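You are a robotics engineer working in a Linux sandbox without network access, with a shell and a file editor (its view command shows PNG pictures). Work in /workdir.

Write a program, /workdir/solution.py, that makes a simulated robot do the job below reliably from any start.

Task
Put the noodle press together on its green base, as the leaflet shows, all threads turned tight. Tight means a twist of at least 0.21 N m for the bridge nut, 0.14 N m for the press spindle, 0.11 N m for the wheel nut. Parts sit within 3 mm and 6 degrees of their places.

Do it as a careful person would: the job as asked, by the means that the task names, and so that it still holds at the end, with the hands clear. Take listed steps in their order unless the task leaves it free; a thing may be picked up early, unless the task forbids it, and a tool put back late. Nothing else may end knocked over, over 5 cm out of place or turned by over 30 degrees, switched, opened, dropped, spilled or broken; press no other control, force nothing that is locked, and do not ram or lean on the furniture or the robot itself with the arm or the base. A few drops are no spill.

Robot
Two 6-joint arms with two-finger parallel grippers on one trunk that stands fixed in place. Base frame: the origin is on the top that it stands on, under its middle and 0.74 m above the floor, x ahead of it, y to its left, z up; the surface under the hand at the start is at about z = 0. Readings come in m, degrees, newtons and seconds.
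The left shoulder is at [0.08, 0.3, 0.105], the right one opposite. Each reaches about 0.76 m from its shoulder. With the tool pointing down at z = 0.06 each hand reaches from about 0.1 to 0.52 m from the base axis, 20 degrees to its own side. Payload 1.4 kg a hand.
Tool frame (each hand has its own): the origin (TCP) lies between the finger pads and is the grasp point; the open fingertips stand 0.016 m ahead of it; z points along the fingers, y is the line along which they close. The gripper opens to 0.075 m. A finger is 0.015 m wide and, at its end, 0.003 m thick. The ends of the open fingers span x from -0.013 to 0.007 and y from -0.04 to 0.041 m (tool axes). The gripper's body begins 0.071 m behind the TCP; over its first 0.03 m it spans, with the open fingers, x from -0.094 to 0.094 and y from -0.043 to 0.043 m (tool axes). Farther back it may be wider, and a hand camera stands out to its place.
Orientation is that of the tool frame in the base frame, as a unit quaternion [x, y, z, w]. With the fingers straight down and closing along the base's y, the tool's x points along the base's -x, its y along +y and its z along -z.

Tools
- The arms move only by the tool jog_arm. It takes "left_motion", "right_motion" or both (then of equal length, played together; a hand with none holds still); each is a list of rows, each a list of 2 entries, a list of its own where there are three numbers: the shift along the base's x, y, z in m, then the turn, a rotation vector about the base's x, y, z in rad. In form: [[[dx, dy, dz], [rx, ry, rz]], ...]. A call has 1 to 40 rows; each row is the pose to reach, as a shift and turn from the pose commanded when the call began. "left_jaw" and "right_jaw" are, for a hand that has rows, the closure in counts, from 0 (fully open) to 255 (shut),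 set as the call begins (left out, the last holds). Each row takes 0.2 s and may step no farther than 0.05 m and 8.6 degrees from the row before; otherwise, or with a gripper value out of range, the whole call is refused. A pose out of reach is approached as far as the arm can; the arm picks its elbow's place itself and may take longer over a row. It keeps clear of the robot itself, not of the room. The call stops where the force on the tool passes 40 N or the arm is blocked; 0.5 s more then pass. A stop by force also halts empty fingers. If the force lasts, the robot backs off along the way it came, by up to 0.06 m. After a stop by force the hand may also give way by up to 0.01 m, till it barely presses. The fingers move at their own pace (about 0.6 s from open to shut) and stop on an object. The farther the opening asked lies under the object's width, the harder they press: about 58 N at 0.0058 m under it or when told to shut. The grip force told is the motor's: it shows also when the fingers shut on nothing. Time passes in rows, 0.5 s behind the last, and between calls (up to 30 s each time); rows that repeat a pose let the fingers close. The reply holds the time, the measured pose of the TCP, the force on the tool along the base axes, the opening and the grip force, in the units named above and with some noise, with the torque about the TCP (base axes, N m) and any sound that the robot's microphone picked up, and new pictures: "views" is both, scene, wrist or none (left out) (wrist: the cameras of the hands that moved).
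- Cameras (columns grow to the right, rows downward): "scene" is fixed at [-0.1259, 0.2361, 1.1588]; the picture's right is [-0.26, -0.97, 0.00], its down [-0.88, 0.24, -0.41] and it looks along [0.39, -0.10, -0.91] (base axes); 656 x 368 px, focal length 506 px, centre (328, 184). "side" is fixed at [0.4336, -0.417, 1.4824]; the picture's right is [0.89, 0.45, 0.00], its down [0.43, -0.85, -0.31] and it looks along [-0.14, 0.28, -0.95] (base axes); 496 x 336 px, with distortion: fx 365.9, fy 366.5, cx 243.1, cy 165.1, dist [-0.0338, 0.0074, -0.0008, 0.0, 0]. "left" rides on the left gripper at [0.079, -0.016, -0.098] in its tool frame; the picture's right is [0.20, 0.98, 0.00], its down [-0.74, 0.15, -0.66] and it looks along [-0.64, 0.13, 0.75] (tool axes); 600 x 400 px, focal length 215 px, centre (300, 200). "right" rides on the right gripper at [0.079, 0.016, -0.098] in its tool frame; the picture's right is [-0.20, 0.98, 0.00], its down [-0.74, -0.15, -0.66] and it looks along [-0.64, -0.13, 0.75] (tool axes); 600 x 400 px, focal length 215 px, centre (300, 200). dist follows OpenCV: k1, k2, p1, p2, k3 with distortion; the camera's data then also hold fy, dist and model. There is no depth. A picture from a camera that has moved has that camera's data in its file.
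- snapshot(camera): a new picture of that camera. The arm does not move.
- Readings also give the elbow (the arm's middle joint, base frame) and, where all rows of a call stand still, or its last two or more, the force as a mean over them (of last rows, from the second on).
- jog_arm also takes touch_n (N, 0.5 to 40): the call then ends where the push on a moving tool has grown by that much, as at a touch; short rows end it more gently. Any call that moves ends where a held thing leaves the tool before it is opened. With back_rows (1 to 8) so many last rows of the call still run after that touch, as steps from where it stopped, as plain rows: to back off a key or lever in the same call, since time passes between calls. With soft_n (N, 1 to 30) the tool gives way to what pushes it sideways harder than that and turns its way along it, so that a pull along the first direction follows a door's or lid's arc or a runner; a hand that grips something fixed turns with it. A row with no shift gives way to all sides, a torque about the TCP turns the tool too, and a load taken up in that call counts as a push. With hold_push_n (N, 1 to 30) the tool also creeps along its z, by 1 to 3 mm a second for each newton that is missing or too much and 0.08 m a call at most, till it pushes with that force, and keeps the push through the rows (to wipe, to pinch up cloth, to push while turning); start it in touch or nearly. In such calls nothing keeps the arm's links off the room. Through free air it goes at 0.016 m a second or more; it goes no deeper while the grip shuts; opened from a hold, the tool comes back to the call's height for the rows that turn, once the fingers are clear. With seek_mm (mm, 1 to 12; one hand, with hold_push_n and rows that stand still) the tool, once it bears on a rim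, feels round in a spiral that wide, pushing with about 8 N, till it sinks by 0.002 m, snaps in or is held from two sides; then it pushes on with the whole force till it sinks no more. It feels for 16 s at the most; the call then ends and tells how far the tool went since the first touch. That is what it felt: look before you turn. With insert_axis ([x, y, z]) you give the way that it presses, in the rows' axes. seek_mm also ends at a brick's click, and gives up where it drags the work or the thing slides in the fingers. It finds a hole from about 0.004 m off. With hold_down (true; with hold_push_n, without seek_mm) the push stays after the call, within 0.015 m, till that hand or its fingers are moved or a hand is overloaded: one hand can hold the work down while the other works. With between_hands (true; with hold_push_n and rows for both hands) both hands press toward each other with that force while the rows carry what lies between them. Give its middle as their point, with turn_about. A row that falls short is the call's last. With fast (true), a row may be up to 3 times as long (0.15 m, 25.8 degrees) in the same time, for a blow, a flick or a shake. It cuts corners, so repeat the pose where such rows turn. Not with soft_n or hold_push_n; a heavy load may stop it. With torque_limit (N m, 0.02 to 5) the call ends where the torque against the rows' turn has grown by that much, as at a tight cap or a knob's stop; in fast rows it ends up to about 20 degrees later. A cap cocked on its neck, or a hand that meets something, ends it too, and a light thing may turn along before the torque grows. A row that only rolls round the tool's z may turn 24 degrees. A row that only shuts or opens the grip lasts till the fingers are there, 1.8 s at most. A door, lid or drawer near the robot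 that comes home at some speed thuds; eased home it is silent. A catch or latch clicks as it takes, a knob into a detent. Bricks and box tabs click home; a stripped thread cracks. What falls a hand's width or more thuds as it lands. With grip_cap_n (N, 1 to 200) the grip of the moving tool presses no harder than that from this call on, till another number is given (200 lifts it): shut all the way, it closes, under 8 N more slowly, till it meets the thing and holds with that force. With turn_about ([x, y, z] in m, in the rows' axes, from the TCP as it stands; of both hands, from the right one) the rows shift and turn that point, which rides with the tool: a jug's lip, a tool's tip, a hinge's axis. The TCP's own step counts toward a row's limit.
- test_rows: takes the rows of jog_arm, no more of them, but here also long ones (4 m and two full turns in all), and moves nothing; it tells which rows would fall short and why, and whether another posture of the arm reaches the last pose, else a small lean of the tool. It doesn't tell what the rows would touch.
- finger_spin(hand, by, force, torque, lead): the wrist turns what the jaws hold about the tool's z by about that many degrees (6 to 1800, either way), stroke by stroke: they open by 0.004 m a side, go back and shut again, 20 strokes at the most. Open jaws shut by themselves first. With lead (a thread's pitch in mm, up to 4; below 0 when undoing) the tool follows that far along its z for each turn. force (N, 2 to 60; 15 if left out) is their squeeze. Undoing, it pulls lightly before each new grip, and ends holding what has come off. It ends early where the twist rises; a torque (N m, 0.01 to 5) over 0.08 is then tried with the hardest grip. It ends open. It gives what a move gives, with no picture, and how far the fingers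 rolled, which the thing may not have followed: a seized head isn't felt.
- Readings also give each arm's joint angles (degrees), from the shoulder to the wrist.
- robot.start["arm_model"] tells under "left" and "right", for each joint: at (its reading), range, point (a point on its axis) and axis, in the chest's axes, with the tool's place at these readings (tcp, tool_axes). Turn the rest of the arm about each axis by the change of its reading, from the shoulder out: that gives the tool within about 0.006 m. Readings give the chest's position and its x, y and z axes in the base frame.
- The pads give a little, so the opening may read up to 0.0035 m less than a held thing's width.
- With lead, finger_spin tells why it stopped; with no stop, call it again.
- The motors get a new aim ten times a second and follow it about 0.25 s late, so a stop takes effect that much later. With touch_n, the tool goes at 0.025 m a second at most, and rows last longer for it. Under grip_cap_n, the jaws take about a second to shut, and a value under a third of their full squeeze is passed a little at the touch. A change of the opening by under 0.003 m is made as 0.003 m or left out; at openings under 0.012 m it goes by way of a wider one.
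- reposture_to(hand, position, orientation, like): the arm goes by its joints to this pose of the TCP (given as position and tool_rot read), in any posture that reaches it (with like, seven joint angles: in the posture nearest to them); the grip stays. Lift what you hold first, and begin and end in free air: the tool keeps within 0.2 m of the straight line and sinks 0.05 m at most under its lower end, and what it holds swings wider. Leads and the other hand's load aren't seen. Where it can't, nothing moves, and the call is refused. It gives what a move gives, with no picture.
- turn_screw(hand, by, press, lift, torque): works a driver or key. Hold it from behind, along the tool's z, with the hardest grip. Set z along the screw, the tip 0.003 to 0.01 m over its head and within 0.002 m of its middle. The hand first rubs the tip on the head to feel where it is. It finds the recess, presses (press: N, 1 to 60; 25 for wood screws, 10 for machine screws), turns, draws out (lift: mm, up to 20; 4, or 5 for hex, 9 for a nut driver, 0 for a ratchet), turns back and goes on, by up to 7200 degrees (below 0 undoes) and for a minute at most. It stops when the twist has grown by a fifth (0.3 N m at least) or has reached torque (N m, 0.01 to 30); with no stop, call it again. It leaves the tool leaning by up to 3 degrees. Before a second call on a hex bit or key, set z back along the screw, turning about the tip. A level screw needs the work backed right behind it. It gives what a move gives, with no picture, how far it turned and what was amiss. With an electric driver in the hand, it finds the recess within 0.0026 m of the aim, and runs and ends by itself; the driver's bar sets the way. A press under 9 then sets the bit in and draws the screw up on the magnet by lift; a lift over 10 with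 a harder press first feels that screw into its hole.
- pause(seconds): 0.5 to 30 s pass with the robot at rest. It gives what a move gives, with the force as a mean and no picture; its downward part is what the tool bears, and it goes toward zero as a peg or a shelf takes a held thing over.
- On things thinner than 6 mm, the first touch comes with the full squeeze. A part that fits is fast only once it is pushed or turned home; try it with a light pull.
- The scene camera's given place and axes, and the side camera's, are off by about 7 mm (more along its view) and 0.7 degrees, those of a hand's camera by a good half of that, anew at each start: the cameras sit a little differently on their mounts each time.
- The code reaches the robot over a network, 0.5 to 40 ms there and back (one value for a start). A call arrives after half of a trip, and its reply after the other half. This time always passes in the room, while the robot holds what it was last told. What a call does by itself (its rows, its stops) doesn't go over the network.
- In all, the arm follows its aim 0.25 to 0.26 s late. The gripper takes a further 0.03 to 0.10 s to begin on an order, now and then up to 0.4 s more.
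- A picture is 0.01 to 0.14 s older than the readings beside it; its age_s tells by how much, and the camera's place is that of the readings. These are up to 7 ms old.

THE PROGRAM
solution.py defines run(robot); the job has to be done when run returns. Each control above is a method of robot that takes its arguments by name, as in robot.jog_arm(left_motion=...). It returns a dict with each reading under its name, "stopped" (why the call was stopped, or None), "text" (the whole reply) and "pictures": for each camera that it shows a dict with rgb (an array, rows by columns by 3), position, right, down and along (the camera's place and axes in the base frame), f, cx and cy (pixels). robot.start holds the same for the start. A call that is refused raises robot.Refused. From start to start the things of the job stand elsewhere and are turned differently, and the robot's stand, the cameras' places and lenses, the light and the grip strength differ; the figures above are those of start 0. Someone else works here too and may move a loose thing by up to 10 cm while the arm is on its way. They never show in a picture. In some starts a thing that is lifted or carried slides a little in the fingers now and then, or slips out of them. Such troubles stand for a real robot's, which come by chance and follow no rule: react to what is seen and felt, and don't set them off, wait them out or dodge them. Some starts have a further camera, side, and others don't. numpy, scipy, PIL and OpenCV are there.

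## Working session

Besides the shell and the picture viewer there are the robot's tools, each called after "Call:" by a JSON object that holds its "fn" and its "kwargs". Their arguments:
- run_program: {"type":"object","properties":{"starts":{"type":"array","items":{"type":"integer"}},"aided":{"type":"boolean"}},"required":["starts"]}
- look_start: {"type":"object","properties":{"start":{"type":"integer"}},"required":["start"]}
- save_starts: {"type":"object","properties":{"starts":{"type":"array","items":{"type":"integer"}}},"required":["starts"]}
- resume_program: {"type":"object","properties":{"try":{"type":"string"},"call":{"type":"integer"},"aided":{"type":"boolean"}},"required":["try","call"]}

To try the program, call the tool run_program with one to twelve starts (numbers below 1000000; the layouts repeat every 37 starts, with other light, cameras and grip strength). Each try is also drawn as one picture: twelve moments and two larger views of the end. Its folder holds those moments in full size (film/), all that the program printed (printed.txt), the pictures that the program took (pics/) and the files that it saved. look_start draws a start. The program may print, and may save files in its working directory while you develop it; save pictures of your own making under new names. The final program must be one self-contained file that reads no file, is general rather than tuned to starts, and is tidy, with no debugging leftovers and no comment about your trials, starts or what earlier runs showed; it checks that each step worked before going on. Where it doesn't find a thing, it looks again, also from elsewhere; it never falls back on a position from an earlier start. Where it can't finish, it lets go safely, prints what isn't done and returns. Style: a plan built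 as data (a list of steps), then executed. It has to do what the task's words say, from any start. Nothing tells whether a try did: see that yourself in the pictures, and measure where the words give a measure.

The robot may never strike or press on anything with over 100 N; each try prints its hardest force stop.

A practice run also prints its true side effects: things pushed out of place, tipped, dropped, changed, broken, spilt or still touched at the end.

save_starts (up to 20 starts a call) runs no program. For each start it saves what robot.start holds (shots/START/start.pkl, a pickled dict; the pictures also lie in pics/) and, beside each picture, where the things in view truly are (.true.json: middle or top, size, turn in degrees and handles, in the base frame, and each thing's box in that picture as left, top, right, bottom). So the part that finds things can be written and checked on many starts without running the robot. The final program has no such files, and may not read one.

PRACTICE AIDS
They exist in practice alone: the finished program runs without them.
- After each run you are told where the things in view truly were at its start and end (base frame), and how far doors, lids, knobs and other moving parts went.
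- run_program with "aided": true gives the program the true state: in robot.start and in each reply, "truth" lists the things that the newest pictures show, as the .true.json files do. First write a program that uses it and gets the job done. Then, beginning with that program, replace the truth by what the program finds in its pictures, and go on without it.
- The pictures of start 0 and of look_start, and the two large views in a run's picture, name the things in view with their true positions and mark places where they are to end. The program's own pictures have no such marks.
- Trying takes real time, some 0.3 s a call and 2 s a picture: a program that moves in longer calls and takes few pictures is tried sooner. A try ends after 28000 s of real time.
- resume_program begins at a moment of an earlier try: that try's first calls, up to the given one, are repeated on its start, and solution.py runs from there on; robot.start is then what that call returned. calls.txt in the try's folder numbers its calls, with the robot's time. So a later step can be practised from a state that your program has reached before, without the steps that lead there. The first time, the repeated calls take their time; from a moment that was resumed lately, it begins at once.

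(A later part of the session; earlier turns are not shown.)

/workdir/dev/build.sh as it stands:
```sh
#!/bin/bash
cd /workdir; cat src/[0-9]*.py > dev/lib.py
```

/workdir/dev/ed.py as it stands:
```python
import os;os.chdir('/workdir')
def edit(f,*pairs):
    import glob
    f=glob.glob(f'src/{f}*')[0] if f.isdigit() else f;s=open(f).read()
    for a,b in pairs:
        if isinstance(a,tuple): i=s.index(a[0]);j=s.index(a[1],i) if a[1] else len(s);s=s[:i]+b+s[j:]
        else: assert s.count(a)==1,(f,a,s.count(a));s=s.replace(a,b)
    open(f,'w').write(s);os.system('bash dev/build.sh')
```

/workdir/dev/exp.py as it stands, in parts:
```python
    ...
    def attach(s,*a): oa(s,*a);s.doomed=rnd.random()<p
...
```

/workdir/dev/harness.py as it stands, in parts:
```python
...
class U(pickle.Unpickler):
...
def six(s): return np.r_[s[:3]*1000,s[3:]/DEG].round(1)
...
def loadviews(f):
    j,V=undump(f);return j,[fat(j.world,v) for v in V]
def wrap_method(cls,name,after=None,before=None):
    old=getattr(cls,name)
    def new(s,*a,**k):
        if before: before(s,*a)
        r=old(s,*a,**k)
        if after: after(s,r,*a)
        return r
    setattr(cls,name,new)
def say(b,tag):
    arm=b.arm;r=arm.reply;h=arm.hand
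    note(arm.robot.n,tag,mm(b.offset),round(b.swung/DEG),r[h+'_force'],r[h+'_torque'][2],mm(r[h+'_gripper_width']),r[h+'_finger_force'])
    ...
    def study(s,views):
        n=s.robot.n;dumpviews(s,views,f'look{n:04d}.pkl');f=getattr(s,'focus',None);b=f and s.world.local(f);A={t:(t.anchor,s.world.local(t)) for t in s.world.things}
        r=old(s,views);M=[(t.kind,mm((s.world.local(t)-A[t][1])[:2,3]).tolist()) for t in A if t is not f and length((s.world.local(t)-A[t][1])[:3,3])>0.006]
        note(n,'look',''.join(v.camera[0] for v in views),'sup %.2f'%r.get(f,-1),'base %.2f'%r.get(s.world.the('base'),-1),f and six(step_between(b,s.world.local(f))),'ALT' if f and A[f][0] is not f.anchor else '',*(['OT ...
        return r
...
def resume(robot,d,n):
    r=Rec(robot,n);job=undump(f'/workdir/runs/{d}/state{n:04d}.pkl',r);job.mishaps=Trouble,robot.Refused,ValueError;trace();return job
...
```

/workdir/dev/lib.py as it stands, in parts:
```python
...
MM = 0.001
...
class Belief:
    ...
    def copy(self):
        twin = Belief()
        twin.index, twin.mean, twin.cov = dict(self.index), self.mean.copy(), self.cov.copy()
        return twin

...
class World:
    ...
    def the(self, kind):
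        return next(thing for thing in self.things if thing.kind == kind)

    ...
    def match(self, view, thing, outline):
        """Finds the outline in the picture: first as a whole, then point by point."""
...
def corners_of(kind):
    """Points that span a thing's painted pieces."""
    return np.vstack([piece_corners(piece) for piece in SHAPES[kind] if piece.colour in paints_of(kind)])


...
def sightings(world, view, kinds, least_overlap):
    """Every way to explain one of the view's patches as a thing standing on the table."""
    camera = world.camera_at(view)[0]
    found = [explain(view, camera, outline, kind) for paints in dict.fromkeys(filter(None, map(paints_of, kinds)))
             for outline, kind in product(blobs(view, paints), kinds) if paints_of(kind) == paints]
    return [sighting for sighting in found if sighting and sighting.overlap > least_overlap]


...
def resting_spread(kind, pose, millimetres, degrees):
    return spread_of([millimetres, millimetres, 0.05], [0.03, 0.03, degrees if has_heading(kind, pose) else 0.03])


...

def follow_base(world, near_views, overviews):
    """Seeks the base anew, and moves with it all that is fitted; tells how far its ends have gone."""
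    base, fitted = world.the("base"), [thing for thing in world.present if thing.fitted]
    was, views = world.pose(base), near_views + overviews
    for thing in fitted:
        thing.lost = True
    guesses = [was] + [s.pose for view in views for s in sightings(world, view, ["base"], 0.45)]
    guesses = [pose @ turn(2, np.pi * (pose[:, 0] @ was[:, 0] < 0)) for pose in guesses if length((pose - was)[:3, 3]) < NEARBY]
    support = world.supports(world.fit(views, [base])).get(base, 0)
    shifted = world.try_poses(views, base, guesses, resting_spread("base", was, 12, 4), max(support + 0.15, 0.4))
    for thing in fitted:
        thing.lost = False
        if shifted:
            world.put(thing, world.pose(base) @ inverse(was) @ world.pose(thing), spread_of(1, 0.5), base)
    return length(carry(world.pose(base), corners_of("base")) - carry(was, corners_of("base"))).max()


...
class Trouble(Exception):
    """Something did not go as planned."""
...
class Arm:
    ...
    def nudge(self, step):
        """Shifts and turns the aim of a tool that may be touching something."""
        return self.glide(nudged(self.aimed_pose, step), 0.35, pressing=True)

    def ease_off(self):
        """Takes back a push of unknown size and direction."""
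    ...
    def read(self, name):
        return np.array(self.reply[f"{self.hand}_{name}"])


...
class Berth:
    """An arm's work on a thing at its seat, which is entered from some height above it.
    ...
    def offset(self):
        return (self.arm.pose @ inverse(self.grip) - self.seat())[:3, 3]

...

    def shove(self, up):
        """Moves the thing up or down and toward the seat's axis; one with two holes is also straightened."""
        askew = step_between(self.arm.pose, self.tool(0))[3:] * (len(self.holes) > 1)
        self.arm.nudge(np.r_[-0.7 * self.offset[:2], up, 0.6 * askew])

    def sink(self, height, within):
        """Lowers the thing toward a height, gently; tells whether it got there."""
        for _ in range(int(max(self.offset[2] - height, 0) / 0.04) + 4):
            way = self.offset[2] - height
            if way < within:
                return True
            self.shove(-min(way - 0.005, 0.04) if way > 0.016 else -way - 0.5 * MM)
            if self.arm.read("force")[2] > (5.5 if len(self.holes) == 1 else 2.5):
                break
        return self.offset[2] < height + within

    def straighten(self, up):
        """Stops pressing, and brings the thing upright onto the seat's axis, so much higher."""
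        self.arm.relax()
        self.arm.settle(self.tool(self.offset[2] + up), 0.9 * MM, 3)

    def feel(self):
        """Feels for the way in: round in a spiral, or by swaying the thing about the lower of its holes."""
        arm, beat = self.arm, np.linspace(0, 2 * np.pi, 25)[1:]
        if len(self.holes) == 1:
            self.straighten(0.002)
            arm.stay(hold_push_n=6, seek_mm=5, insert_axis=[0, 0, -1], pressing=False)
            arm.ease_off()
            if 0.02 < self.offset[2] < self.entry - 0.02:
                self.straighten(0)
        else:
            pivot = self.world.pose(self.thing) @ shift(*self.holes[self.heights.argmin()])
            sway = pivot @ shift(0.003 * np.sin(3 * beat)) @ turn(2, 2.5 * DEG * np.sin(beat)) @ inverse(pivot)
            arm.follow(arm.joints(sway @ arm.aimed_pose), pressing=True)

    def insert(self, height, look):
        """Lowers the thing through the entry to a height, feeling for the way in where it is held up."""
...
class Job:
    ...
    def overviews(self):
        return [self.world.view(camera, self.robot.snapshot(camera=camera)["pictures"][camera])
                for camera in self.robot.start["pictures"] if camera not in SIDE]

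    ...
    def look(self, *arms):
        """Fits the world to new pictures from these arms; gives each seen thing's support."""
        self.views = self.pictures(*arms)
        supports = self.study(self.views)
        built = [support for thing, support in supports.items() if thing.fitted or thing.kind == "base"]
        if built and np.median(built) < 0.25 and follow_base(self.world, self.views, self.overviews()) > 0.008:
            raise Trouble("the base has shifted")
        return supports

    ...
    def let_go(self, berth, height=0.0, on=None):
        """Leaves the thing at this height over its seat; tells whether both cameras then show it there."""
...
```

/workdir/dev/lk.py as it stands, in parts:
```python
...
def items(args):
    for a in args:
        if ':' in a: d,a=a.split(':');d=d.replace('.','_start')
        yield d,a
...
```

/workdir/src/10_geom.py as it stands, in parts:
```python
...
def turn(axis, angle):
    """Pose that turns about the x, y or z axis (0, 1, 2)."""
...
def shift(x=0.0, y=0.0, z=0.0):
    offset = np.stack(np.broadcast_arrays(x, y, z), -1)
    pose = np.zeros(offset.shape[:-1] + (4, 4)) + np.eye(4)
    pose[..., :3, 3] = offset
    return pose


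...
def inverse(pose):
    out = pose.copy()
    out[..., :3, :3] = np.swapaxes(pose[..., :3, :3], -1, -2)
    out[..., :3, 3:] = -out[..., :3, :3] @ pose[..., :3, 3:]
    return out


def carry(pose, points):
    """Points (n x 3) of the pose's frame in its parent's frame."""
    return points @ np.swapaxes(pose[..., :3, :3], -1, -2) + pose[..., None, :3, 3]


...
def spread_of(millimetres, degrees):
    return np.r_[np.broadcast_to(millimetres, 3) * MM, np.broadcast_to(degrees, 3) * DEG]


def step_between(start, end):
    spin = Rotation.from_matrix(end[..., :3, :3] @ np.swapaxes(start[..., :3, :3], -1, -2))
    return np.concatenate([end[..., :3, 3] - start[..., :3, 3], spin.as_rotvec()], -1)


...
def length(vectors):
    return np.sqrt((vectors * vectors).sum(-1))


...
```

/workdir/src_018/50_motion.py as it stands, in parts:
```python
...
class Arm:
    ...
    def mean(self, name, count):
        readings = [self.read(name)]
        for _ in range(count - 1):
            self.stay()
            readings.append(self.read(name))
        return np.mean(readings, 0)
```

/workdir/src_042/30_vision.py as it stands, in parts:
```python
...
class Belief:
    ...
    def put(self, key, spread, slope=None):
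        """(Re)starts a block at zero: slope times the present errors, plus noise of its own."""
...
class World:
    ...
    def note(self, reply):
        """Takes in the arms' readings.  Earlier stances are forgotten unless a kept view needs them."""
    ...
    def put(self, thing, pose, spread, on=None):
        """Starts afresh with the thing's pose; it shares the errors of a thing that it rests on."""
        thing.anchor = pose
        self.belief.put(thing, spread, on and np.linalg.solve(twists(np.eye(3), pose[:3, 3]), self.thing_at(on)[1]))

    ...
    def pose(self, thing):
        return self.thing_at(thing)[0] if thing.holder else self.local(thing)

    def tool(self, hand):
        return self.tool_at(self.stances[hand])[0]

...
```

```bash
cd /workdir; cat >> dev/exp.py <<'E'
def jam(more):
  @guarded
  def run(robot):
    job=resume(robot,'043_start120',101);w=job.world;step=PLAN[2];w.note(robot.start)
    for a in job.arms.values(): a.aim=a.q;a.reply=robot.start
    t=min([t for t in w.things if t.kind==step.kind],key=lambda t:length(w.pose(t)[:2,3]-[.484,.016]));arm=job.arms['right'];arm.hold=HOLDS[t.kind][0]
    w.put(t,arm.pose@inverse(arm.hold.pose),spread_of(2,2));arm.attach(t,np.eye(4));job.wanted=job.focus=t
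    job.look(*job.arms.values())
    b=Berth(arm,t,partial(job.seat_pose,step),(step.entry-step.seat)*MM,False,slide=0.04);b.yaw+=b.swung;say(b,'begin');note(b.rest,six(step_between(arm.pose,b.tool(0))),(arm.q/DEG).round())
    wrap_method(Berth,'shove',lambda b,r,u:(say(b,'shove %.0f'%(u*1e3)),note('   ',six(step_between(arm.pose,b.tool(0))),(arm.q/DEG).round(),(arm.aim/DEG).round(),arm.read('torque'))))
    more(job,b);job.look(*job.arms.values());note('END')
  return run
E
cat > solution.py <<'E'
import sys; sys.path.insert(0,'/workdir/dev')
from exp import *
run = jam(lambda job,b:b.sink(0,0.001))
E
sed -n '/^class World/,/    def fit(/p' src/30_vision.py
```

```text
class World:
    """The things, the arms' errors and the cameras' mounts, all estimated together from outlines."""

    def __init__(self):
        self.belief, self.things, self.stances = Belief(), [], {}
        self.mounts = {hand: camera_mount(hand) for hand in SIDE}
        self.white, self.kept = {}, []
        for hand in SIDE:
            self.belief.put(("arm", hand), arm_doubt(hand))
            self.belief.put(("mount", hand), MOUNT_SPREAD)
            self.add("foot plate", shift(*arm_root(hand)[:2]), spread_of(1, 1))
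        self.add("mast foot", np.eye(4), spread_of(1, 1))

    def note(self, reply):
        """Takes in the arms' readings.  Earlier stances are forgotten unless a kept view needs them."""
        for hand in SIDE:
            new, old = Stance(hand, read_joints(hand, reply), reply[hand + "_gripper_width"]), self.stances.get(hand)
            slope, kept = np.zeros((6, len(self.belief.mean))), 0.0
            if old:
                kept = 0.98 * np.exp(-length(new.q - old.q) / 0.5)
                slope[:, self.belief.index[old]] = kept * np.eye(6)
            error = slope @ self.belief.mean
            self.belief.put(new, STANCE_SPREAD * np.sqrt(1 - kept**2), slope)
            self.belief.mean[self.belief.index[new]] = error
            self.stances = {**self.stances, hand: new}
        needed = {stance for owner in [self, *self.kept] for stance in owner.stances.values()}
        self.belief.drop(*[key for key in self.belief.index if isinstance(key, Stance) and key not in needed])

    def add(self, kind, pose, spread):
        thing = Thing(kind, pose)
        self.things.append(thing)
        self.belief.put(thing, spread)
        return thing

    def put(self, thing, pose, spread, on=None):
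        """Starts afresh with the thing's pose; it shares the errors of a thing that it rests on."""
        thing.anchor = pose
        self.belief.put(thing, spread, on and np.linalg.solve(twists(np.eye(3), pose[:3, 3]), self.thing_at(on)[1]))

    def lose(self, thing):
        """From now on the thing's pose only tells over which spot of the table it was last."""
        self.hand_over(thing, None, spread_of(1, 1))
        thing.anchor[2, 3] = 0
        thing.lost, thing.fitted = True, False

    @property
    def present(self):
        return [thing for thing in self.things if not thing.lost]

    def the(self, kind):
        return next(thing for thing in self.things if thing.kind == kind)

    def hand_over(self, thing, holder, spread):
        """From now on the thing rides with this hand, or stands still."""
        (pose, slope), (frame, frame_slope) = self.thing_at(thing), self.frame_at(self.stances.get(holder))
        thing.anchor, thing.holder = inverse(frame) @ pose, holder
        self.belief.put(thing, spread, np.linalg.solve(twists(frame[:3, :3], pose[:3, 3]), slope - frame_slope))

    def pinch(self, thing, points):
        """Takes in that these points of a held thing lie midway between the pads."""
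        pose, slope = self.local(thing), np.zeros((len(points), len(self.belief.mean)))
        placed, across = carry(pose, points), np.tile([0.0, 1, 0], (len(points), 1))
        slope[:, self.belief.index[thing]] = np.c_[across, np.cross(placed - pose[:3, 3], across)]
        self.belief.observe(slope, placed[:, 1], 0.3 * MM)

    def loosen(self, thing, spread, pivot=None):
        """Allows for a small unseen motion of the thing, about its origin or a pivot (in its parent's frame)."""
        mix = twists(np.eye(3), np.zeros(3) if pivot is None else pivot - self.local(thing)[:3, 3])
        self.belief.cov[np.ix_(self.belief.index[thing], self.belief.index[thing])] += mix * spread**2 @ mix.T

    # Each of the next methods gives a pose and how it moves with the unknowns (6 x n).

    def arm_at(self, hand, q):
        """Where the tool truly is when the joints read q."""
        error, columns = self.belief["arm", hand], self.belief.index["arm", hand]
        links = true_links(hand, q, error)
        pose, axes = links[-1], joint_twists(links)
        slope = np.zeros((6, len(self.belief.mean)))
        slope[:, columns] = np.c_[axes, twists(pose[:3, :3], pose[:3, 3]),
                                  twists(np.eye(3), working_pose(hand)[:3, 3] + error[12:15]), axes[:, 1:5] * levers(links)]
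        return pose, slope

    def tool_at(self, stance):
        pose, slope = self.arm_at(stance.hand, stance.q + self.belief[stance])
        slope[:, self.belief.index[stance]] = slope[:, self.belief.index["arm", stance.hand][:6]]
        return pose, slope

    def camera_at(self, view):
        pose, slope = self.frame_at(view.stances.get(view.camera))
        pose = pose @ self.mount(view.camera)
        slope[:, self.belief.index["mount", view.camera]] = twists(pose[:3, :3], pose[:3, 3])
        return pose, slope

    def thing_at(self, thing, stances=None):
        frame, slope = self.frame_at((stances or self.stances).get(thing.holder))
        pose = frame @ self.local(thing)
        slope[:, self.belief.index[thing]] = twists(frame[:3, :3], pose[:3, 3])
        return pose, slope

    def frame_at(self, stance):
        return self.tool_at(stance) if stance else (np.eye(4), np.zeros((6, len(self.belief.mean))))

    def mount(self, camera):
        return self.mounts[camera] @ nudged(np.eye(4), self.belief["mount", camera])

    def local(self, thing):
        return nudged(thing.anchor, self.belief[thing])

    def pose(self, thing):
        return self.thing_at(thing)[0] if thing.holder else self.local(thing)

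    def tool(self, hand):
        return self.tool_at(self.stances[hand])[0]

    def view(self, camera, picture):
        """Prepares a picture: its colours are scaled so that the table is white."""
        if camera not in self.mounts:
            axes = np.array([picture["right"], picture["down"], picture["along"]]).T
            self.mounts[camera] = make_pose(picture["position"], Rotation.from_matrix(axes).as_matrix())
            self.belief.put(("mount", camera), 1.8 * MOUNT_SPREAD)
        view = View(camera, picture, self.stances)
        view.mask_gripper(self.mount(camera) if camera in SIDE else None)
        pose = self.camera_at(view)[0]
        pixels = np.mgrid[4:view.size[0]:8, 4:view.size[1]:8].reshape(2, -1).T
        rays = view.rays(pixels) @ pose[:3, :3].T
        spots = pose[:3, 3] - rays * pose[2, 3] / np.minimum(rays[:, 2:], -1e-3)
        rgb = cv2.blur(view.raw, (3, 3))[pixels[:, 1], pixels[:, 0]].astype(float)
        plain = (rgb.min(1) > 0.72 * rgb.max(1)) & (rgb[:, 1] < 1.12 * rgb[:, 0]) & (rgb.max(1) < 248) & (rgb.min(1) > 60)
        table = rgb[plain & view.is_open(pixels, 12) & (length(spots[:, :2] - [0.33, 0]) < 0.6)]
        if len(table) > 100 or camera not in self.white:
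            self.white[camera] = np.median(table if len(table) else rgb, 0)
        view.develop(self.white[camera])
        return view

    def outlines(self, view, things):
        """For each thing the part of its outline that the view should show."""
        camera = self.camera_at(view)[0]
        eye, seen = camera[:3, 3], inverse(camera)
        poses = {thing: self.thing_at(thing, view.stances)[0] for thing in dict.fromkeys([*self.present, *things])}
        eyes = {thing: carry(inverse(pose), eye[None])[0] for thing, pose in poses.items()}
        ways = np.array([middle_of(thing.kind, pose) - eye for thing, pose in poses.items()])
        spans = np.array([bounding_ball(thing.kind)[1] for thing in poses]) / length(ways)
        spans = np.where(spans < 1, np.arcsin(np.minimum(spans, 1)), np.pi)
        crossing = dict(zip(poses, np.arccos(np.clip(unit(ways) @ unit(ways).T, -1, 1)) < spans + spans[:, None]))
        robot, outlines = self.robot_balls(view), {}
        for thing in [thing for thing in things if colour_of(thing.kind)]:
            pieces = SHAPES[thing.kind]
            pixel = max(length(eyes[thing] - 2 * bounding_ball(thing.kind)[0]), 0.05) / view.focal[0]
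            contours = [piece_contour(piece, eyes[thing], 3 * pixel) for piece in pieces]
            points, facing = (np.vstack(values) for values in zip(*contours))
            colours = np.repeat([piece.colour for piece in pieces], [len(contour[0]) for contour in contours])
            placed = carry(poses[thing], points)
            beside = placed + facing @ poses[thing][:3, :3].T * 1.5 * length(placed - eye)[:, None] / view.focal[0]
            pixels = view.project(carry(seen, placed))
            shown = (carry(seen, placed)[:, 2] > 0.02) & view.is_open(pixels) & ~balls_hide(robot, eye, placed)
            for other in compress(poses, crossing[thing] & shown.any()):
                local = carry(inverse(poses[other]), beside)
                for piece in SHAPES[other.kind]:
                    alike = (colours == piece.colour) & (piece.colour not in UNPAINTED)
                    if other is not thing or piece.colour != "rim":
                        shown &= piece_entry(piece, eyes[other], local) >= np.where(alike, np.inf, 1)
            if shown.sum() >= 5:
                along = view.project(carry(seen, placed + 1e-4 * unit(np.cross(beside - placed, placed - eye)))) - pixels
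                normals = unit(along)[:, ::-1] * [-1, 1]
                outlines[thing] = Outline(*(values[shown] for values in (points, pixels, normals, colours)))
        return outlines

    def robot_balls(self, view):
        balls = [MAST_BALLS[:3]]
        for hand, stance in view.stances.items():
            balls += [foot_balls(hand), arm_balls(link_poses(hand, stance.q))]
            if hand != view.camera:
                balls.append(place_balls(self.tool_at(stance)[0], hand_balls(hand, stance.opening)))
        return np.vstack(balls)

    def pixel_slopes(self, view, camera, points, normals):
        """How far points (base frame) move along picture normals for a motion against the camera."""
        seen = carry(inverse(camera), points)
        depth, scaled = np.maximum(seen[:, 2:], 0.005), normals * view.focal
        pull = np.c_[scaled / depth, -(scaled * seen[:, :2]).sum(1, keepdims=True) / depth**2] @ camera[:3, :3].T
        return view.project(seen), np.c_[pull, np.cross(points, pull)]

    def match(self, view, thing, outline):
        """Finds the outline in the picture: first as a whole, then point by point."""
        points, pixels, normals, colours = outline
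        (camera, camera_slope), (pose, slope) = self.camera_at(view), self.thing_at(thing, view.stances)
        placed, relative = carry(pose, points), (slope - camera_slope) @ self.belief.cov @ (slope - camera_slope).T
        moves = self.pixel_slopes(view, camera, np.tile(placed.mean(0), (2, 1)), np.eye(2))[1]
        doubt = moves @ relative @ moves.T + np.eye(2) * 0.7**2
        reach = int(np.clip(3 * np.sqrt(np.linalg.eigvalsh(doubt)[1]), 2, 30))
        apart = self.pixel_slopes(view, camera, placed, normals)[1] - normals @ moves
        scale = view.focal[0] / carry(inverse(camera), placed)[:, 2]
        slack = np.hypot(0.9, np.where(colours == "rim", 1.2, 0.3) * MM * scale)
        width = np.minimum(np.hypot(1.5 * slack, 1.5 * np.sqrt((apart @ relative * apart).sum(1).clip(0))), 6)
        offsets, score, contrast = view.edge_scores(pixels, normals, colours, reach + int(2 * width.max()), np.median(scale))
        shifts = np.mgrid[-reach:reach + 1, -reach:reach + 1].reshape(2, -1).T
        shifts = shifts[length(shifts) <= reach]
        columns = np.rint(2 * (shifts @ normals.T - offsets[0])).astype(int)
        total = maximum_filter1d(score, 1 + 2 * int(np.median(width) - 1), 1)[np.arange(len(score)), columns].mean(1)
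        best = shifts[np.argmax(total - 0.012 * (shifts @ np.linalg.inv(doubt) * shifts).sum(1))]
        found, weights = nearest_edges(offsets, score, contrast, normals @ best, width[:, None])
        return Match(view, thing, points, normals / slack[:, None], ((pixels * normals).sum(1) + found) / slack, weights)

    def misfit(self, match, camera=None):
        """A match's distances (px) from the believed outline, and their slopes."""
        camera, camera_slope = camera or self.camera_at(match.view)
        pose, slope = (self.thing_at(match.thing, match.view.stances) if match.thing
                       else self.tool_at(match.view.stances[match.view.camera]))
        pixels, pull = self.pixel_slopes(match.view, camera, carry(pose, match.points), match.normals)
        return (pixels * match.normals).sum(1) - match.targets, pull, slope - camera_slope

    def adjust(self, prior, matches, softness):
        """Sets the belief to the prior (mean, information) improved by the matches."""
        for width in (3 * softness, 1.5 * softness, softness):
            information, push = prior[1].copy(), prior[1] @ (self.belief.mean - prior[0])
            cameras = {view: self.camera_at(view) for view in {match.view for match in matches}}
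            for match in matches:
                miss, pull, slope = self.misfit(match, cameras[match.view])
                weights = match.weights / (1 + (miss / width) ** 2) ** 2 / 0.35**2
                # A whole outline may be seen a little shifted or swollen.
                terms = np.c_[pull, miss, match.normals, np.ones(len(miss))]
                sums = terms.T @ (terms * weights[:, None])
                sums = sums[:7, :7] - sums[:7, 7:] @ np.linalg.solve(sums[7:, 7:] + np.eye(3) / 0.15**2, sums[7:, :7])
                used = np.flatnonzero(np.abs(slope).sum(0))
                information[np.ix_(used, used)] += slope[:, used].T @ sums[:6, :6] @ slope[:, used]
                push += slope.T @ sums[:6, 6]
            factor = cho_factor(information)
            self.belief.mean = self.belief.mean - cho_solve(factor, push)
        self.belief.cov = cho_solve(factor, np.eye(len(push)))

    def prior(self):
        return self.belief.mean.copy(), cho_solve(cho_factor(self.belief.cov), np.eye(len(self.belief.mean)))

    def support(self, match):
        """How well (0 to 1) an outline was found where it is now believed to be."""
        return float(((np.abs(self.misfit(match)[0]) < 1.0) * np.sqrt(match.weights)).mean())

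    def supports(self, matches):
        """For each thing that showed well enough to tell, its support over all views."""
        sums = {}
        for match in matches:
            sums[match.thing] = sums.get(match.thing, 0) + min(len(match.points), 40) * np.array([self.support(match), 1])
        return {thing: found / count for thing, (found, count) in sums.items() if count >= 12}

    def fit(self, views, things=None, prior=None, rounds=3):
```

Call:
{"fn": "resume_program", "kwargs": {"try": "042_start120", "call": 137, "aided": true}}

```text
start 120: the program ran to its end; ended at 263 s after 3 calls; force stops 0; side effects: np low0 is still touched; picture: runs/044_start120/film.png
truly, at the start (base frame, m): drip pan middle [0.205, 0.116, 0.009], turned 153.0 degrees; noodle sieve middle [0.222, 0.314, 0.013], turned -69.0 degrees; barrel yoke middle [0.374, 0.292, 0.008], turned 94.0 degrees; noodle die middle [0.607, -0.348, 0.007], turned -127.0 degrees; dough barrel middle [0.238, -0.413, 0.03], turned 127.0 degrees; wooden plunger middle [0.345, -0.157, 0.04], turned 156.0 degrees; thrust pad middle [0.194, -0.184, 0.009], turned 30.0 degrees; press bridge middle [0.498, 0.379, 0.012], turned -97.0 degrees; short pillar middle [0.484, 0.016, 0.028], turned 180.0 degrees; tall pillar middle [0.466, -0.182, 0.05], turned -88.0 degrees; short pillar middle [0.167, -0.046, 0.028], turned -61.0 degrees; tall pillar middle [0.516, -0.207, 0.05], turned -84.0 degrees; hand wheel middle [0.337, 0.51, 0.006], turned -111.0 degrees; bridge nut middle [0.577, -0.177, 0.01], turned 55.0 degrees; bridge nut middle [0.242, -0.2, 0.01], turned 152.0 degrees; press spindle middle [0.318, -0.254, 0.013], turned 151.0 degrees
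truly, at the end (base frame, m): drip pan middle [0.359, -0.001, 0.027], turned 134.0 degrees; noodle sieve middle [0.36, -0.001, 0.034], turned -81.0 degrees; barrel yoke middle [0.374, 0.292, 0.008], turned 94.0 degrees; noodle die middle [0.607, -0.348, 0.007], turned -127.0 degrees; dough barrel middle [0.238, -0.413, 0.03], turned 127.0 degrees; wooden plunger middle [0.345, -0.157, 0.04], turned 156.0 degrees; thrust pad middle [0.194, -0.184, 0.009], turned 30.0 degrees; press bridge middle [0.498, 0.379, 0.012], turned -97.0 degrees; short pillar middle [0.361, 0.084, 0.22], turned 140.0 degrees; tall pillar middle [0.466, -0.182, 0.05], turned -88.0 degrees; short pillar middle [0.167, -0.046, 0.028], turned -61.0 degrees; tall pillar middle [0.516, -0.207, 0.05], turned -84.0 degrees; hand wheel middle [0.337, 0.51, 0.006], turned -111.0 degrees; bridge nut middle [0.577, -0.177, 0.01], turned 55.0 degrees; bridge nut middle [0.242, -0.2, 0.01], turned 152.0 degrees; press spindle middle [0.318, -0.254, 0.013], turned 151.0 degrees
```

```bash
cd /workdir; cut -c1-200 runs/044_start120/notes.txt | head -130
```

```text
102 look lr sup 0.88 base 0.79 [  1.7  -0.3 -10.6   1.7  12.4   0.6] 
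102 begin [ -0.5  -0.7 176.6] 0 [0.1, -0.4, 0.8] -0.03 22.8 57.8
0.016 [  -2.5   -3.4 -176.8    5.3   -3.9   -0.2] [ 52.   2. 100.  11.  -1.  -1.]
103 shove -40 [  2.    2.  173.2] 0 [-6.5, -7.6, 7.1] -0.02 22.8 58.0
    [  -2.9   -3.4 -173.4    1.8   -1.1   -0.2] [ 52.   0. 106.   2.  -1.  -1.] [ 52.   3. 108.   2.  -1.  -1.] [ 0.   -0.04 -0.02]
104 look lr sup 0.84 base 0.78 [-0.5 -0.2 -2.5  1.2  3.8  0.3] 
END
```

```bash
cd /workdir/dev; cat > /tmp/e.py <<'E'
from ed import edit
edit('65',(("    def shove(self, up):","    def sink("),'''    @property
    def is_guided(self):
        """Whether the thing is well into a long and close fit, in which it may have pivoted in the fingers."""
        return len(self.holes) == 1 and self.entry > 0.05 and self.offset[2] < self.entry - 0.006

    @property
    def askew(self):
        """The turn that brings the hand upright."""
        return step_between(self.arm.pose, self.tool(0))[3:]

    def shove(self, up):
        """Moves the thing up or down and toward the seat's axis; one with two holes is also straightened."""
        aside = (self.arm.pose - self.tool(0))[:2, 3] if self.is_guided else self.offset[:2]
        self.arm.nudge(np.r_[-0.7 * aside, up, 0.6 * self.askew * (len(self.holes) > 1)])

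'''),("""            if self.arm.read("force")[2] > (5.5 if len(self.holes) == 1 else 2.5):
""","""            pressed = self.arm.read("force")[2] > (5.5 if len(self.holes) == 1 else 2.5)
            if pressed or (self.is_guided and length(self.askew) > 6 * DEG):
"""),("if 0.02 < self.offset[2] < self.entry - 0.02:","if self.is_guided and self.offset[2] > 0.02:"))
edit('dev/exp.py',("arm.hold=HOLDS[t.kind][0]","arm.hold=HOLDS[t.kind][2]"),("    job.look(*job.arms.values())\n    b=Berth","    b=Berth"))
E
PYTHONPATH=. python /tmp/e.py; cd ..; cat > solution.py <<'E'
import sys; sys.path.insert(0,'/workdir/dev')
from exp import *
def more(job,b):
    b.arm.ease_off();b.straighten(0);say(b,'straight');b.insert(b.rest,lambda:job.look(*job.arms.values()));note(job.let_go(b,0,job.world.the('base')))
run = jam(more)
E
```

```text
(no output)
```

Call:
{"fn": "resume_program", "kwargs": {"try": "042_start120", "call": 137, "aided": true}}

```text
start 120: the program ran to its end; ended at 281 s after 16 calls; force stops 0; side effects: none; picture: runs/045_start120/film.png
truly, at the start (base frame, m): drip pan middle [0.205, 0.116, 0.009], turned 153.0 degrees; noodle sieve middle [0.222, 0.314, 0.013], turned -69.0 degrees; barrel yoke middle [0.374, 0.292, 0.008], turned 94.0 degrees; noodle die middle [0.607, -0.348, 0.007], turned -127.0 degrees; dough barrel middle [0.238, -0.413, 0.03], turned 127.0 degrees; wooden plunger middle [0.345, -0.157, 0.04], turned 156.0 degrees; thrust pad middle [0.194, -0.184, 0.009], turned 30.0 degrees; press bridge middle [0.498, 0.379, 0.012], turned -97.0 degrees; short pillar middle [0.484, 0.016, 0.028], turned 180.0 degrees; tall pillar middle [0.466, -0.182, 0.05], turned -88.0 degrees; short pillar middle [0.167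, -0.046, 0.028], turned -61.0 degrees; tall pillar middle [0.516, -0.207, 0.05], turned -84.0 degrees; hand wheel middle [0.337, 0.51, 0.006], turned -111.0 degrees; bridge nut middle [0.577, -0.177, 0.01], turned 55.0 degrees; bridge nut middle [0.242, -0.2, 0.01], turned 152.0 degrees; press spindle middle [0.318, -0.254, 0.013], turned 151.0 degrees
truly, at the end (base frame, m): drip pan middle [0.359, -0.001, 0.027], turned 134.0 degrees; noodle sieve middle [0.36, -0.001, 0.034], turned -81.0 degrees; barrel yoke middle [0.374, 0.292, 0.008], turned 94.0 degrees; noodle die middle [0.607, -0.348, 0.007], turned -127.0 degrees; dough barrel middle [0.238, -0.413, 0.03], turned 127.0 degrees; wooden plunger middle [0.345, -0.157, 0.04], turned 156.0 degrees; thrust pad middle [0.194, -0.184, 0.009], turned 30.0 degrees; press bridge middle [0.498, 0.379, 0.012], turned -97.0 degrees; short pillar middle [0.359, 0.082, 0.046], turned 139.0 degrees; tall pillar middle [0.466, -0.182, 0.05], turned -88.0 degrees; short pillar middle [0.167, -0.046, 0.028], turned -61.0 degrees; tall pillar middle [0.516, -0.207, 0.05], turned -84.0 degrees; hand wheel middle [0.337, 0.51, 0.006], turned -111.0 degrees; bridge nut middle [0.577, -0.177, 0.01], turned 55.0 degrees; bridge nut middle [0.242, -0.2, 0.01], turned 152.0 degrees; press spindle middle [0.318, -0.254, 0.013], turned 151.0 degrees
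```

```bash
cd /workdir; cut -c1-200 runs/045_start120/notes.txt | head -130
```

```text
101 begin [  4.8   5.2 174. ] 0 [0.1, -0.4, 0.8] -0.03 22.8 57.8
0.0 [  -3.1   -3.5 -173.7   -2.1    2.1   -0. ] [ 52.   2. 100.  11.  -1.  -1.]
105 straight [  2.4   2.8 174.5] 0 [3.2, 3.0, -2.8] -0.02 22.8 57.9
106 shove -40 [  2.6   3.2 158.2] 0 [0.7, 0.9, 1.6] 0.02 22.8 58.4
    [  -1.    -1.1 -157.9   -2.6    2.     0.1] [ 52.   2. 105.   7.  -1.  -1.] [ 52.   3. 106.   6.  -1.  -1.] [ 0.15 -0.13  0.02]
107 shove -40 [  1.6   2.7 118.9] 0 [-2.1, -1.7, 1.6] -0.01 22.8 57.7
    [   0.2   -0.3 -118.5   -2.9    2.1    0. ] [ 52.   2. 113.  -3.  -1.  -0.] [ 52.   5. 114.  -3.  -1.  -0.] [ 0.13 -0.17 -0.01]
108 shove -40 [ 1.2  2.2 76.1] 0 [1.6, 3.1, 2.0] 0.0 22.8 57.6
    [  0.3  -0.2 -75.7  -2.5   1.9   0.1] [ 52.   5. 120. -12.  -1.  -0.] [ 52.   8. 120. -12.  -1.  -0.] [ 0.07 -0.09  0.  ]
109 shove -40 [ 0.9  2.  34. ] 0 [2.1, 1.5, 1.5] 0.03 22.8 57.8
    [  0.4  -0.2 -33.7  -2.1   1.5   0.1] [ 52.   9. 125. -21.  -1.  -0.] [ 52.  12. 125. -22.  -1.  -0.] [ 0.07 -0.1   0.03]
110 shove -29 [-0.1  2.4  4.2] 0 [0.9, 0.5, 1.2] 0.02 22.8 57.7
    [ 1.1 -0.8 -4.  -1.9  1.3  0. ] [ 52.  13. 128. -28.  -1.  -0.] [ 52.  16. 128. -28.  -1.  -0.] [0.05 0.   0.02]
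111 shove -5 [ 0.9  1.5 -2.2] 0 [1.3, 1.3, 1.9] 0.0 22.8 58.2
    [ 0.1 -0.1  2.4 -1.8  1.2  0.1] [ 52.  14. 129. -29.  -1.  -0.] [ 52.  17. 128. -30.  -1.  -1.] [ 0.06 -0.04  0.  ]
111 inserted [ 0.9  1.5 -2.2] 0 [1.3, 1.3, 1.9] 0.0 22.8 58.2
115 look lr sup 0.80 base 0.79 [-1.6 -1.6  0.   0.   0.   0. ] 
True
117 look lr sup 0.43 base 0.80 [ 0.1 -0.2 -0.  -0.   0.   0. ] 
END
```

```bash
cd /workdir/dev; export OMP_NUM_THREADS=1; cat > /tmp/e.py <<'E'
from ed import edit
edit('65',("self.entry > 0.05 and","self.entry > 0.1 and"),("is well into a long and close fit, in which it may have pivoted in the fingers","is well on a single rod, on which it may have pivoted in the fingers"))
E
PYTHONPATH=. python /tmp/e.py; cat > t54.py <<'E'
from harness import *
import glob,re
rnd=np.random.default_rng(int(sys.argv[1]));C=[]
for f in sorted(glob.glob('/workdir/runs/036_start*/notes.txt')):
    for l in open(f):
        if l.startswith('STEP'): st=int(l.split()[1])
        m=re.match(r'(\d+) look lr sup \S+ base (\S+)',l)
        if m and float(m[2])>=0: C.append((f[:-9]+'look%04d.pkl'%int(m[1]),st,float(m[2])))
def err(a,b): return round(1e3*length(carry(a,corners_of('base'))-carry(b,corners_of('base'))).max(),1)
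for i in rnd.permutation(len(C))[:int(sys.argv[2])]:
    f,st,s0=C[i];j,V=loadviews(f);w=j.world;b=w.the('base');true=w.pose(b)
    size=rnd.uniform(3,25)*MM;a=rnd.uniform(0,6.3)
    M=true@shift(-.082)@turn(2,rnd.choice([-1,1])*size/.164)@shift(.082)@inverse(true) if rnd.random()<.6 else shift(size*np.cos(a),size*np.sin(a))
    for t in w.things:
        if t is b or t.fitted: t.anchor=M@t.anchor
    e0=err(w.pose(b),true);S=j.study(V);e1=err(w.pose(b),true)
    built=[s for t,s in S.items() if t.fitted or t is b];t0=time.time()
    r=follow_base(w,V,[]);S2=j.study(V)
    print(f[18:-4],'step',st,'s0',s0,'| moved',e0,'-> %.1f sup %.2f med %.2f'%(e1,S.get(b,-1),np.median(built)),'| follow %.1f'%(r*1e3),'err',err(w.pose(b),true),'sup %.2f'%S2.get(b,-1),flush=True)
E
python t54.py 0 22 > /tmp/a0 & python t54.py 1 22 > /tmp/a1; wait; cat /tmp/a0 /tmp/a1 | sort -k8 -n
```

```text
start103/look0876 step 16 s0 0.81 | moved 4.8 -> 3.2 sup 0.82 med 0.77 | follow 0.0 err 2.9 sup 0.78
start106/look0446 step 12 s0 0.86 | moved 5.8 -> 2.3 sup 0.87 med 0.71 | follow 0.5 err 1.2 sup 0.85
start88/look0396 step 10 s0 0.86 | moved 6.8 -> 7.9 sup 0.19 med 0.19 | follow 0.3 err 8.5 sup 0.33
start98/look0539 step 13 s0 0.82 | moved 8.0 -> 6.4 sup 0.74 med 0.57 | follow 0.7 err 5.8 sup 0.80
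start88/look0563 step 13 s0 0.75 | moved 10.3 -> 10.4 sup 0.49 med 0.32 | follow 0.0 err 7.7 sup 0.66
start106/look0356 step 9 s0 0.79 | moved 12.5 -> 12.5 sup 0.02 med 0.05 | follow 0.0 err 12.6 sup 0.02
start106/look0731 step 13 s0 0.78 | moved 12.5 -> 12.4 sup 0.29 med 0.09 | follow 0.0 err 12.3 sup 0.26
start51/look0315 step 7 s0 0.84 | moved 12.9 -> 13.3 sup 0.22 med 0.05 | follow 0.0 err 13.2 sup 0.22
start68/look0302 step 6 s0 0.84 | moved 14.5 -> 14.6 sup 0.30 med 0.17 | follow 0.0 err 14.8 sup 0.31
start70/look0403 step 10 s0 0.94 | moved 14.5 -> 14.4 sup 0.95 med 0.08 | follow 0.1 err 14.3 sup 0.95
start103/look0314 step 7 s0 0.78 | moved 14.7 -> 12.5 sup 0.45 med 0.24 | follow 0.6 err 11.4 sup 0.52
start76/look0432 step 10 s0 0.75 | moved 14.7 -> 14.6 sup 0.28 med 0.57 | follow 0.0 err 11.6 sup 0.42
start110/look0316 step 7 s0 0.8 | moved 15.0 -> 16.0 sup 0.38 med 0.32 | follow 15.3 err 1.3 sup 0.86
start76/look0495 step 12 s0 0.78 | moved 15.0 -> 15.0 sup 0.07 med 0.04 | follow 0.0 err 15.0 sup 0.07
start88/look0337 step 8 s0 0.83 | moved 15.1 -> 14.4 sup 0.60 med 0.27 | follow 0.2 err 14.5 sup 0.62
start75/look0384 step 9 s0 0.91 | moved 15.7 -> 15.5 sup 0.42 med 0.31 | follow 0.3 err 15.7 sup 0.48
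start95/look0448 step 12 s0 0.93 | moved 15.7 -> 15.3 sup 0.74 med 0.13 | follow 1.1 err 14.5 sup 0.76
start95/look0262 step 6 s0 0.77 | moved 16.8 -> 15.6 sup 0.61 med 0.45 | follow 0.3 err 15.1 sup 0.62
start95/look0149 step 3 s0 0.85 | moved 16.9 -> 17.1 sup 0.58 med 0.69 | follow 16.9 err 0.9 sup 0.89
start95/look0307 step 7 s0 0.65 | moved 17.4 -> 15.4 sup 0.54 med 0.20 | follow 0.4 err 15.3 sup 0.54
start95/look0790 step 15 s0 0.51 | moved 17.8 -> 17.7 sup -1.00 med 0.16 | follow 0.0 err 17.7 sup -1.00
start106/look0535 step 13 s0 0.0 | moved 18.2 -> 18.2 sup 0.00 med 0.00 | follow 0.0 err 18.2 sup 0.00
start110/look0201 step 4 s0 0.85 | moved 19.2 -> 18.3 sup 0.35 med 0.35 | follow 19.7 err 6.9 sup 0.69
start103/look0946 step 16 s0 0.83 | moved 19.6 -> 19.6 sup 0.00 med 0.10 | follow 0.0 err 19.6 sup 0.00
start95/look0670 step 14 s0 0.49 | moved 19.7 -> 19.2 sup 0.25 med 0.25 | follow 0.6 err 18.8 sup 0.40
start110/look0213 step 4 s0 0.91 | moved 22.0 -> 22.0 sup 0.17 med 0.28 | follow 0.0 err 21.9 sup 0.18
start98/look0256 step 6 s0 0.77 | moved 22.8 -> 21.7 sup 0.45 med 0.27 | follow 0.3 err 21.4 sup 0.47
start106/look0434 step 12 s0 0.63 | moved 23.5 -> 22.9 sup 0.21 med 0.03 | follow 0.2 err 22.7 sup 0.21
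start68/look0286 step 5 s0 0.78 | moved 23.8 -> 23.0 sup 0.45 med 0.56 | follow 0.0 err 22.7 sup 0.44
start88/look0183 step 4 s0 0.84 | moved 23.8 -> 23.6 sup 0.49 med 0.69 | follow 23.1 err 0.9 sup 0.86
start70/look0151 step 2 s0 0.83 | moved 24.0 -> 25.1 sup 0.53 med 0.39 | follow 0.2 err 25.5 sup 0.51
start103/look0448 step 11 s0 0.82 | moved 24.2 -> 24.1 sup 0.05 med 0.03 | follow 0.0 err 24.1 sup 0.05
start70/look0311 step 7 s0 0.8 | moved 26.0 -> 25.8 sup 0.33 med 0.35 | follow 0.0 err 25.7 sup 0.34
start70/look0545 step 13 s0 0.91 | moved 26.1 -> 24.9 sup 0.55 med 0.22 | follow 0.7 err 25.1 sup 0.55
start82/look0123 step 1 s0 0.82 | moved 26.2 -> 26.7 sup 0.21 med 0.39 | follow 26.6 err 0.4 sup 0.87
start75/look0818 step 15 s0 0.89 | moved 26.6 -> 26.6 sup 0.19 med 0.15 | follow 0.0 err 26.6 sup 0.21
start76/look0763 step 14 s0 0.73 | moved 27.3 -> 27.4 sup -1.00 med 0.09 | follow 0.0 err 27.5 sup -1.00
start103/look0286 step 6 s0 0.76 | moved 28.1 -> 29.1 sup 0.31 med 0.27 | follow 0.5 err 29.8 sup 0.37
start103/look0058 step 0 s0 0.77 | moved 28.3 -> 28.3 sup 0.16 med 0.16 | follow 28.3 err 0.3 sup 0.81
start88/look0278 step 6 s0 0.76 | moved 28.8 -> 28.8 sup 0.38 med 0.38 | follow 0.1 err 28.5 sup 0.37
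start68/look0600 step 7 s0 0.86 | moved 29.6 -> 29.7 sup 0.32 med 0.39 | follow 28.9 err 0.8 sup 0.87
start75/look0434 step 11 s0 0.63 | moved 30.1 -> 30.0 sup 0.27 med 0.24 | follow 0.0 err 30.0 sup 0.26
start95/look0806 step 15 s0 0.5 | moved 30.6 -> 28.9 sup -1.00 med 0.13 | follow 0.0 err 29.0 sup -1.00
start110/look0333 step 8 s0 0.79 | moved 30.7 -> 30.8 sup 0.35 med 0.16 | follow 0.1 err 30.8 sup 0.34
```

```bash
cd /workdir/dev; export OMP_NUM_THREADS=1; cat > /tmp/e.py <<'E'
from ed import edit
edit('40',(("def follow_base(",None),'''def built_support(supports):
    """The mean support of the base and what is fitted to it; 1 if none of that shows."""
    built = [support for thing, support in supports.items() for _ in range(2 if thing.kind == "base" else thing.fitted)]
    return np.mean(built or 1)


def follow_base(world, views):
    """Seeks the base anew together with all that is fitted to it; tells how far its corners have gone."""
    base, before = world.the("base"), world.belief
    was, built = world.pose(base), [base] + [thing for thing in world.present if thing.fitted]
    riding = {thing: inverse(was) @ world.pose(thing) for thing in built[1:]}
    x, y, yaw = np.mgrid[-1:2, -1:2, -1:2].reshape(3, -1)
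    sighted = [sighting.pose for view in views for sighting in sightings(world, view, ["base"], 0.45)]
    sighted = [pose @ turn(2, np.pi * (pose[:, 0] @ was[:, 0] < 0)) for pose in sighted if length((pose - was)[:3, 3]) < NEARBY]
    support = built_support(world.supports(world.fit(views, built)))
    best = max(support + 0.12, 0.5), before, [thing.anchor for thing in built]
    for pose in [*sighted, *was @ shift(0.017 * x, 0.017 * y) @ turn(2, 6 * DEG * yaw)]:
        world.belief = before.copy()
        world.put(base, pose, resting_spread("base", was, 7, 2.5))
        for thing, place in riding.items():
            world.put(thing, pose @ place, spread_of(0.7, 0.4), base)
        supports = world.supports(world.fit(views, built))
        if supports and built_support(supports) > best[0]:
            best = built_support(supports), world.belief, [thing.anchor for thing in built]
    world.belief = best[1]
    for thing, anchor in zip(built, best[2]):
        thing.anchor = anchor
    return length(carry(world.pose(base), corners_of("base")) - carry(was, corners_of("base"))).max()
'''))
edit('70',(("        built = [support for thing","        return supports"),'''        if built_support(supports) < 0.2 + 0.2 * len(arms) and follow_base(self.world, self.views + self.overviews()) > 0.006:
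            raise Trouble("the base has shifted")
'''))
edit('dev/t54.py',("follow_base(w,V,[])","follow_base(w,V)"),("np.median(built)","built_support(S)"),("S2.get(b,-1),","built_support(S2),round(time.time()-t0),"))
E
PYTHONPATH=. python /tmp/e.py; python t54.py 0 22 > /tmp/a0 & python t54.py 1 22 > /tmp/a1; wait; cat /tmp/a0 /tmp/a1 | sort -k8 -n | cut -c6-
```

```text
Traceback (most recent call last):
  File "/workdir/dev/t54.py", line 18, in <module>
    r=follow_base(w,V);S2=j.study(V)
  File "/workdir/dev/lib.py", line 1335, in follow_base
    support = built_support(world.supports(world.fit(views, built)))
  File "/workdir/dev/lib.py", line 1323, in built_support
    built = [support for thing, support in supports.items() for _ in range(2 if thing.kind == "base" else thing.fitted)]
                                                                     ~~~~~^^^^^^^^^^^^^^^^^^^^^^^^^^^^^^^^^^^^^^^^^^^^^
TypeError: 'numpy.bool' object cannot be interpreted as an integer
Traceback (most recent call last):
  File "/workdir/dev/t54.py", line 18, in <module>
    r=follow_base(w,V);S2=j.study(V)
  File "/workdir/dev/lib.py", line 1343, in follow_base
    if supports and built_support(supports) > best[0]:
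                    ~~~~~~~~~~~~~^^^^^^^^^^
  File "/workdir/dev/lib.py", line 1323, in built_support
    built = [support for thing, support in supports.items() for _ in range(2 if thing.kind == "base" else thing.fitted)]
                                                                     ~~~~~^^^^^^^^^^^^^^^^^^^^^^^^^^^^^^^^^^^^^^^^^^^^^
TypeError: 'numpy.bool' object cannot be interpreted as an integer
```

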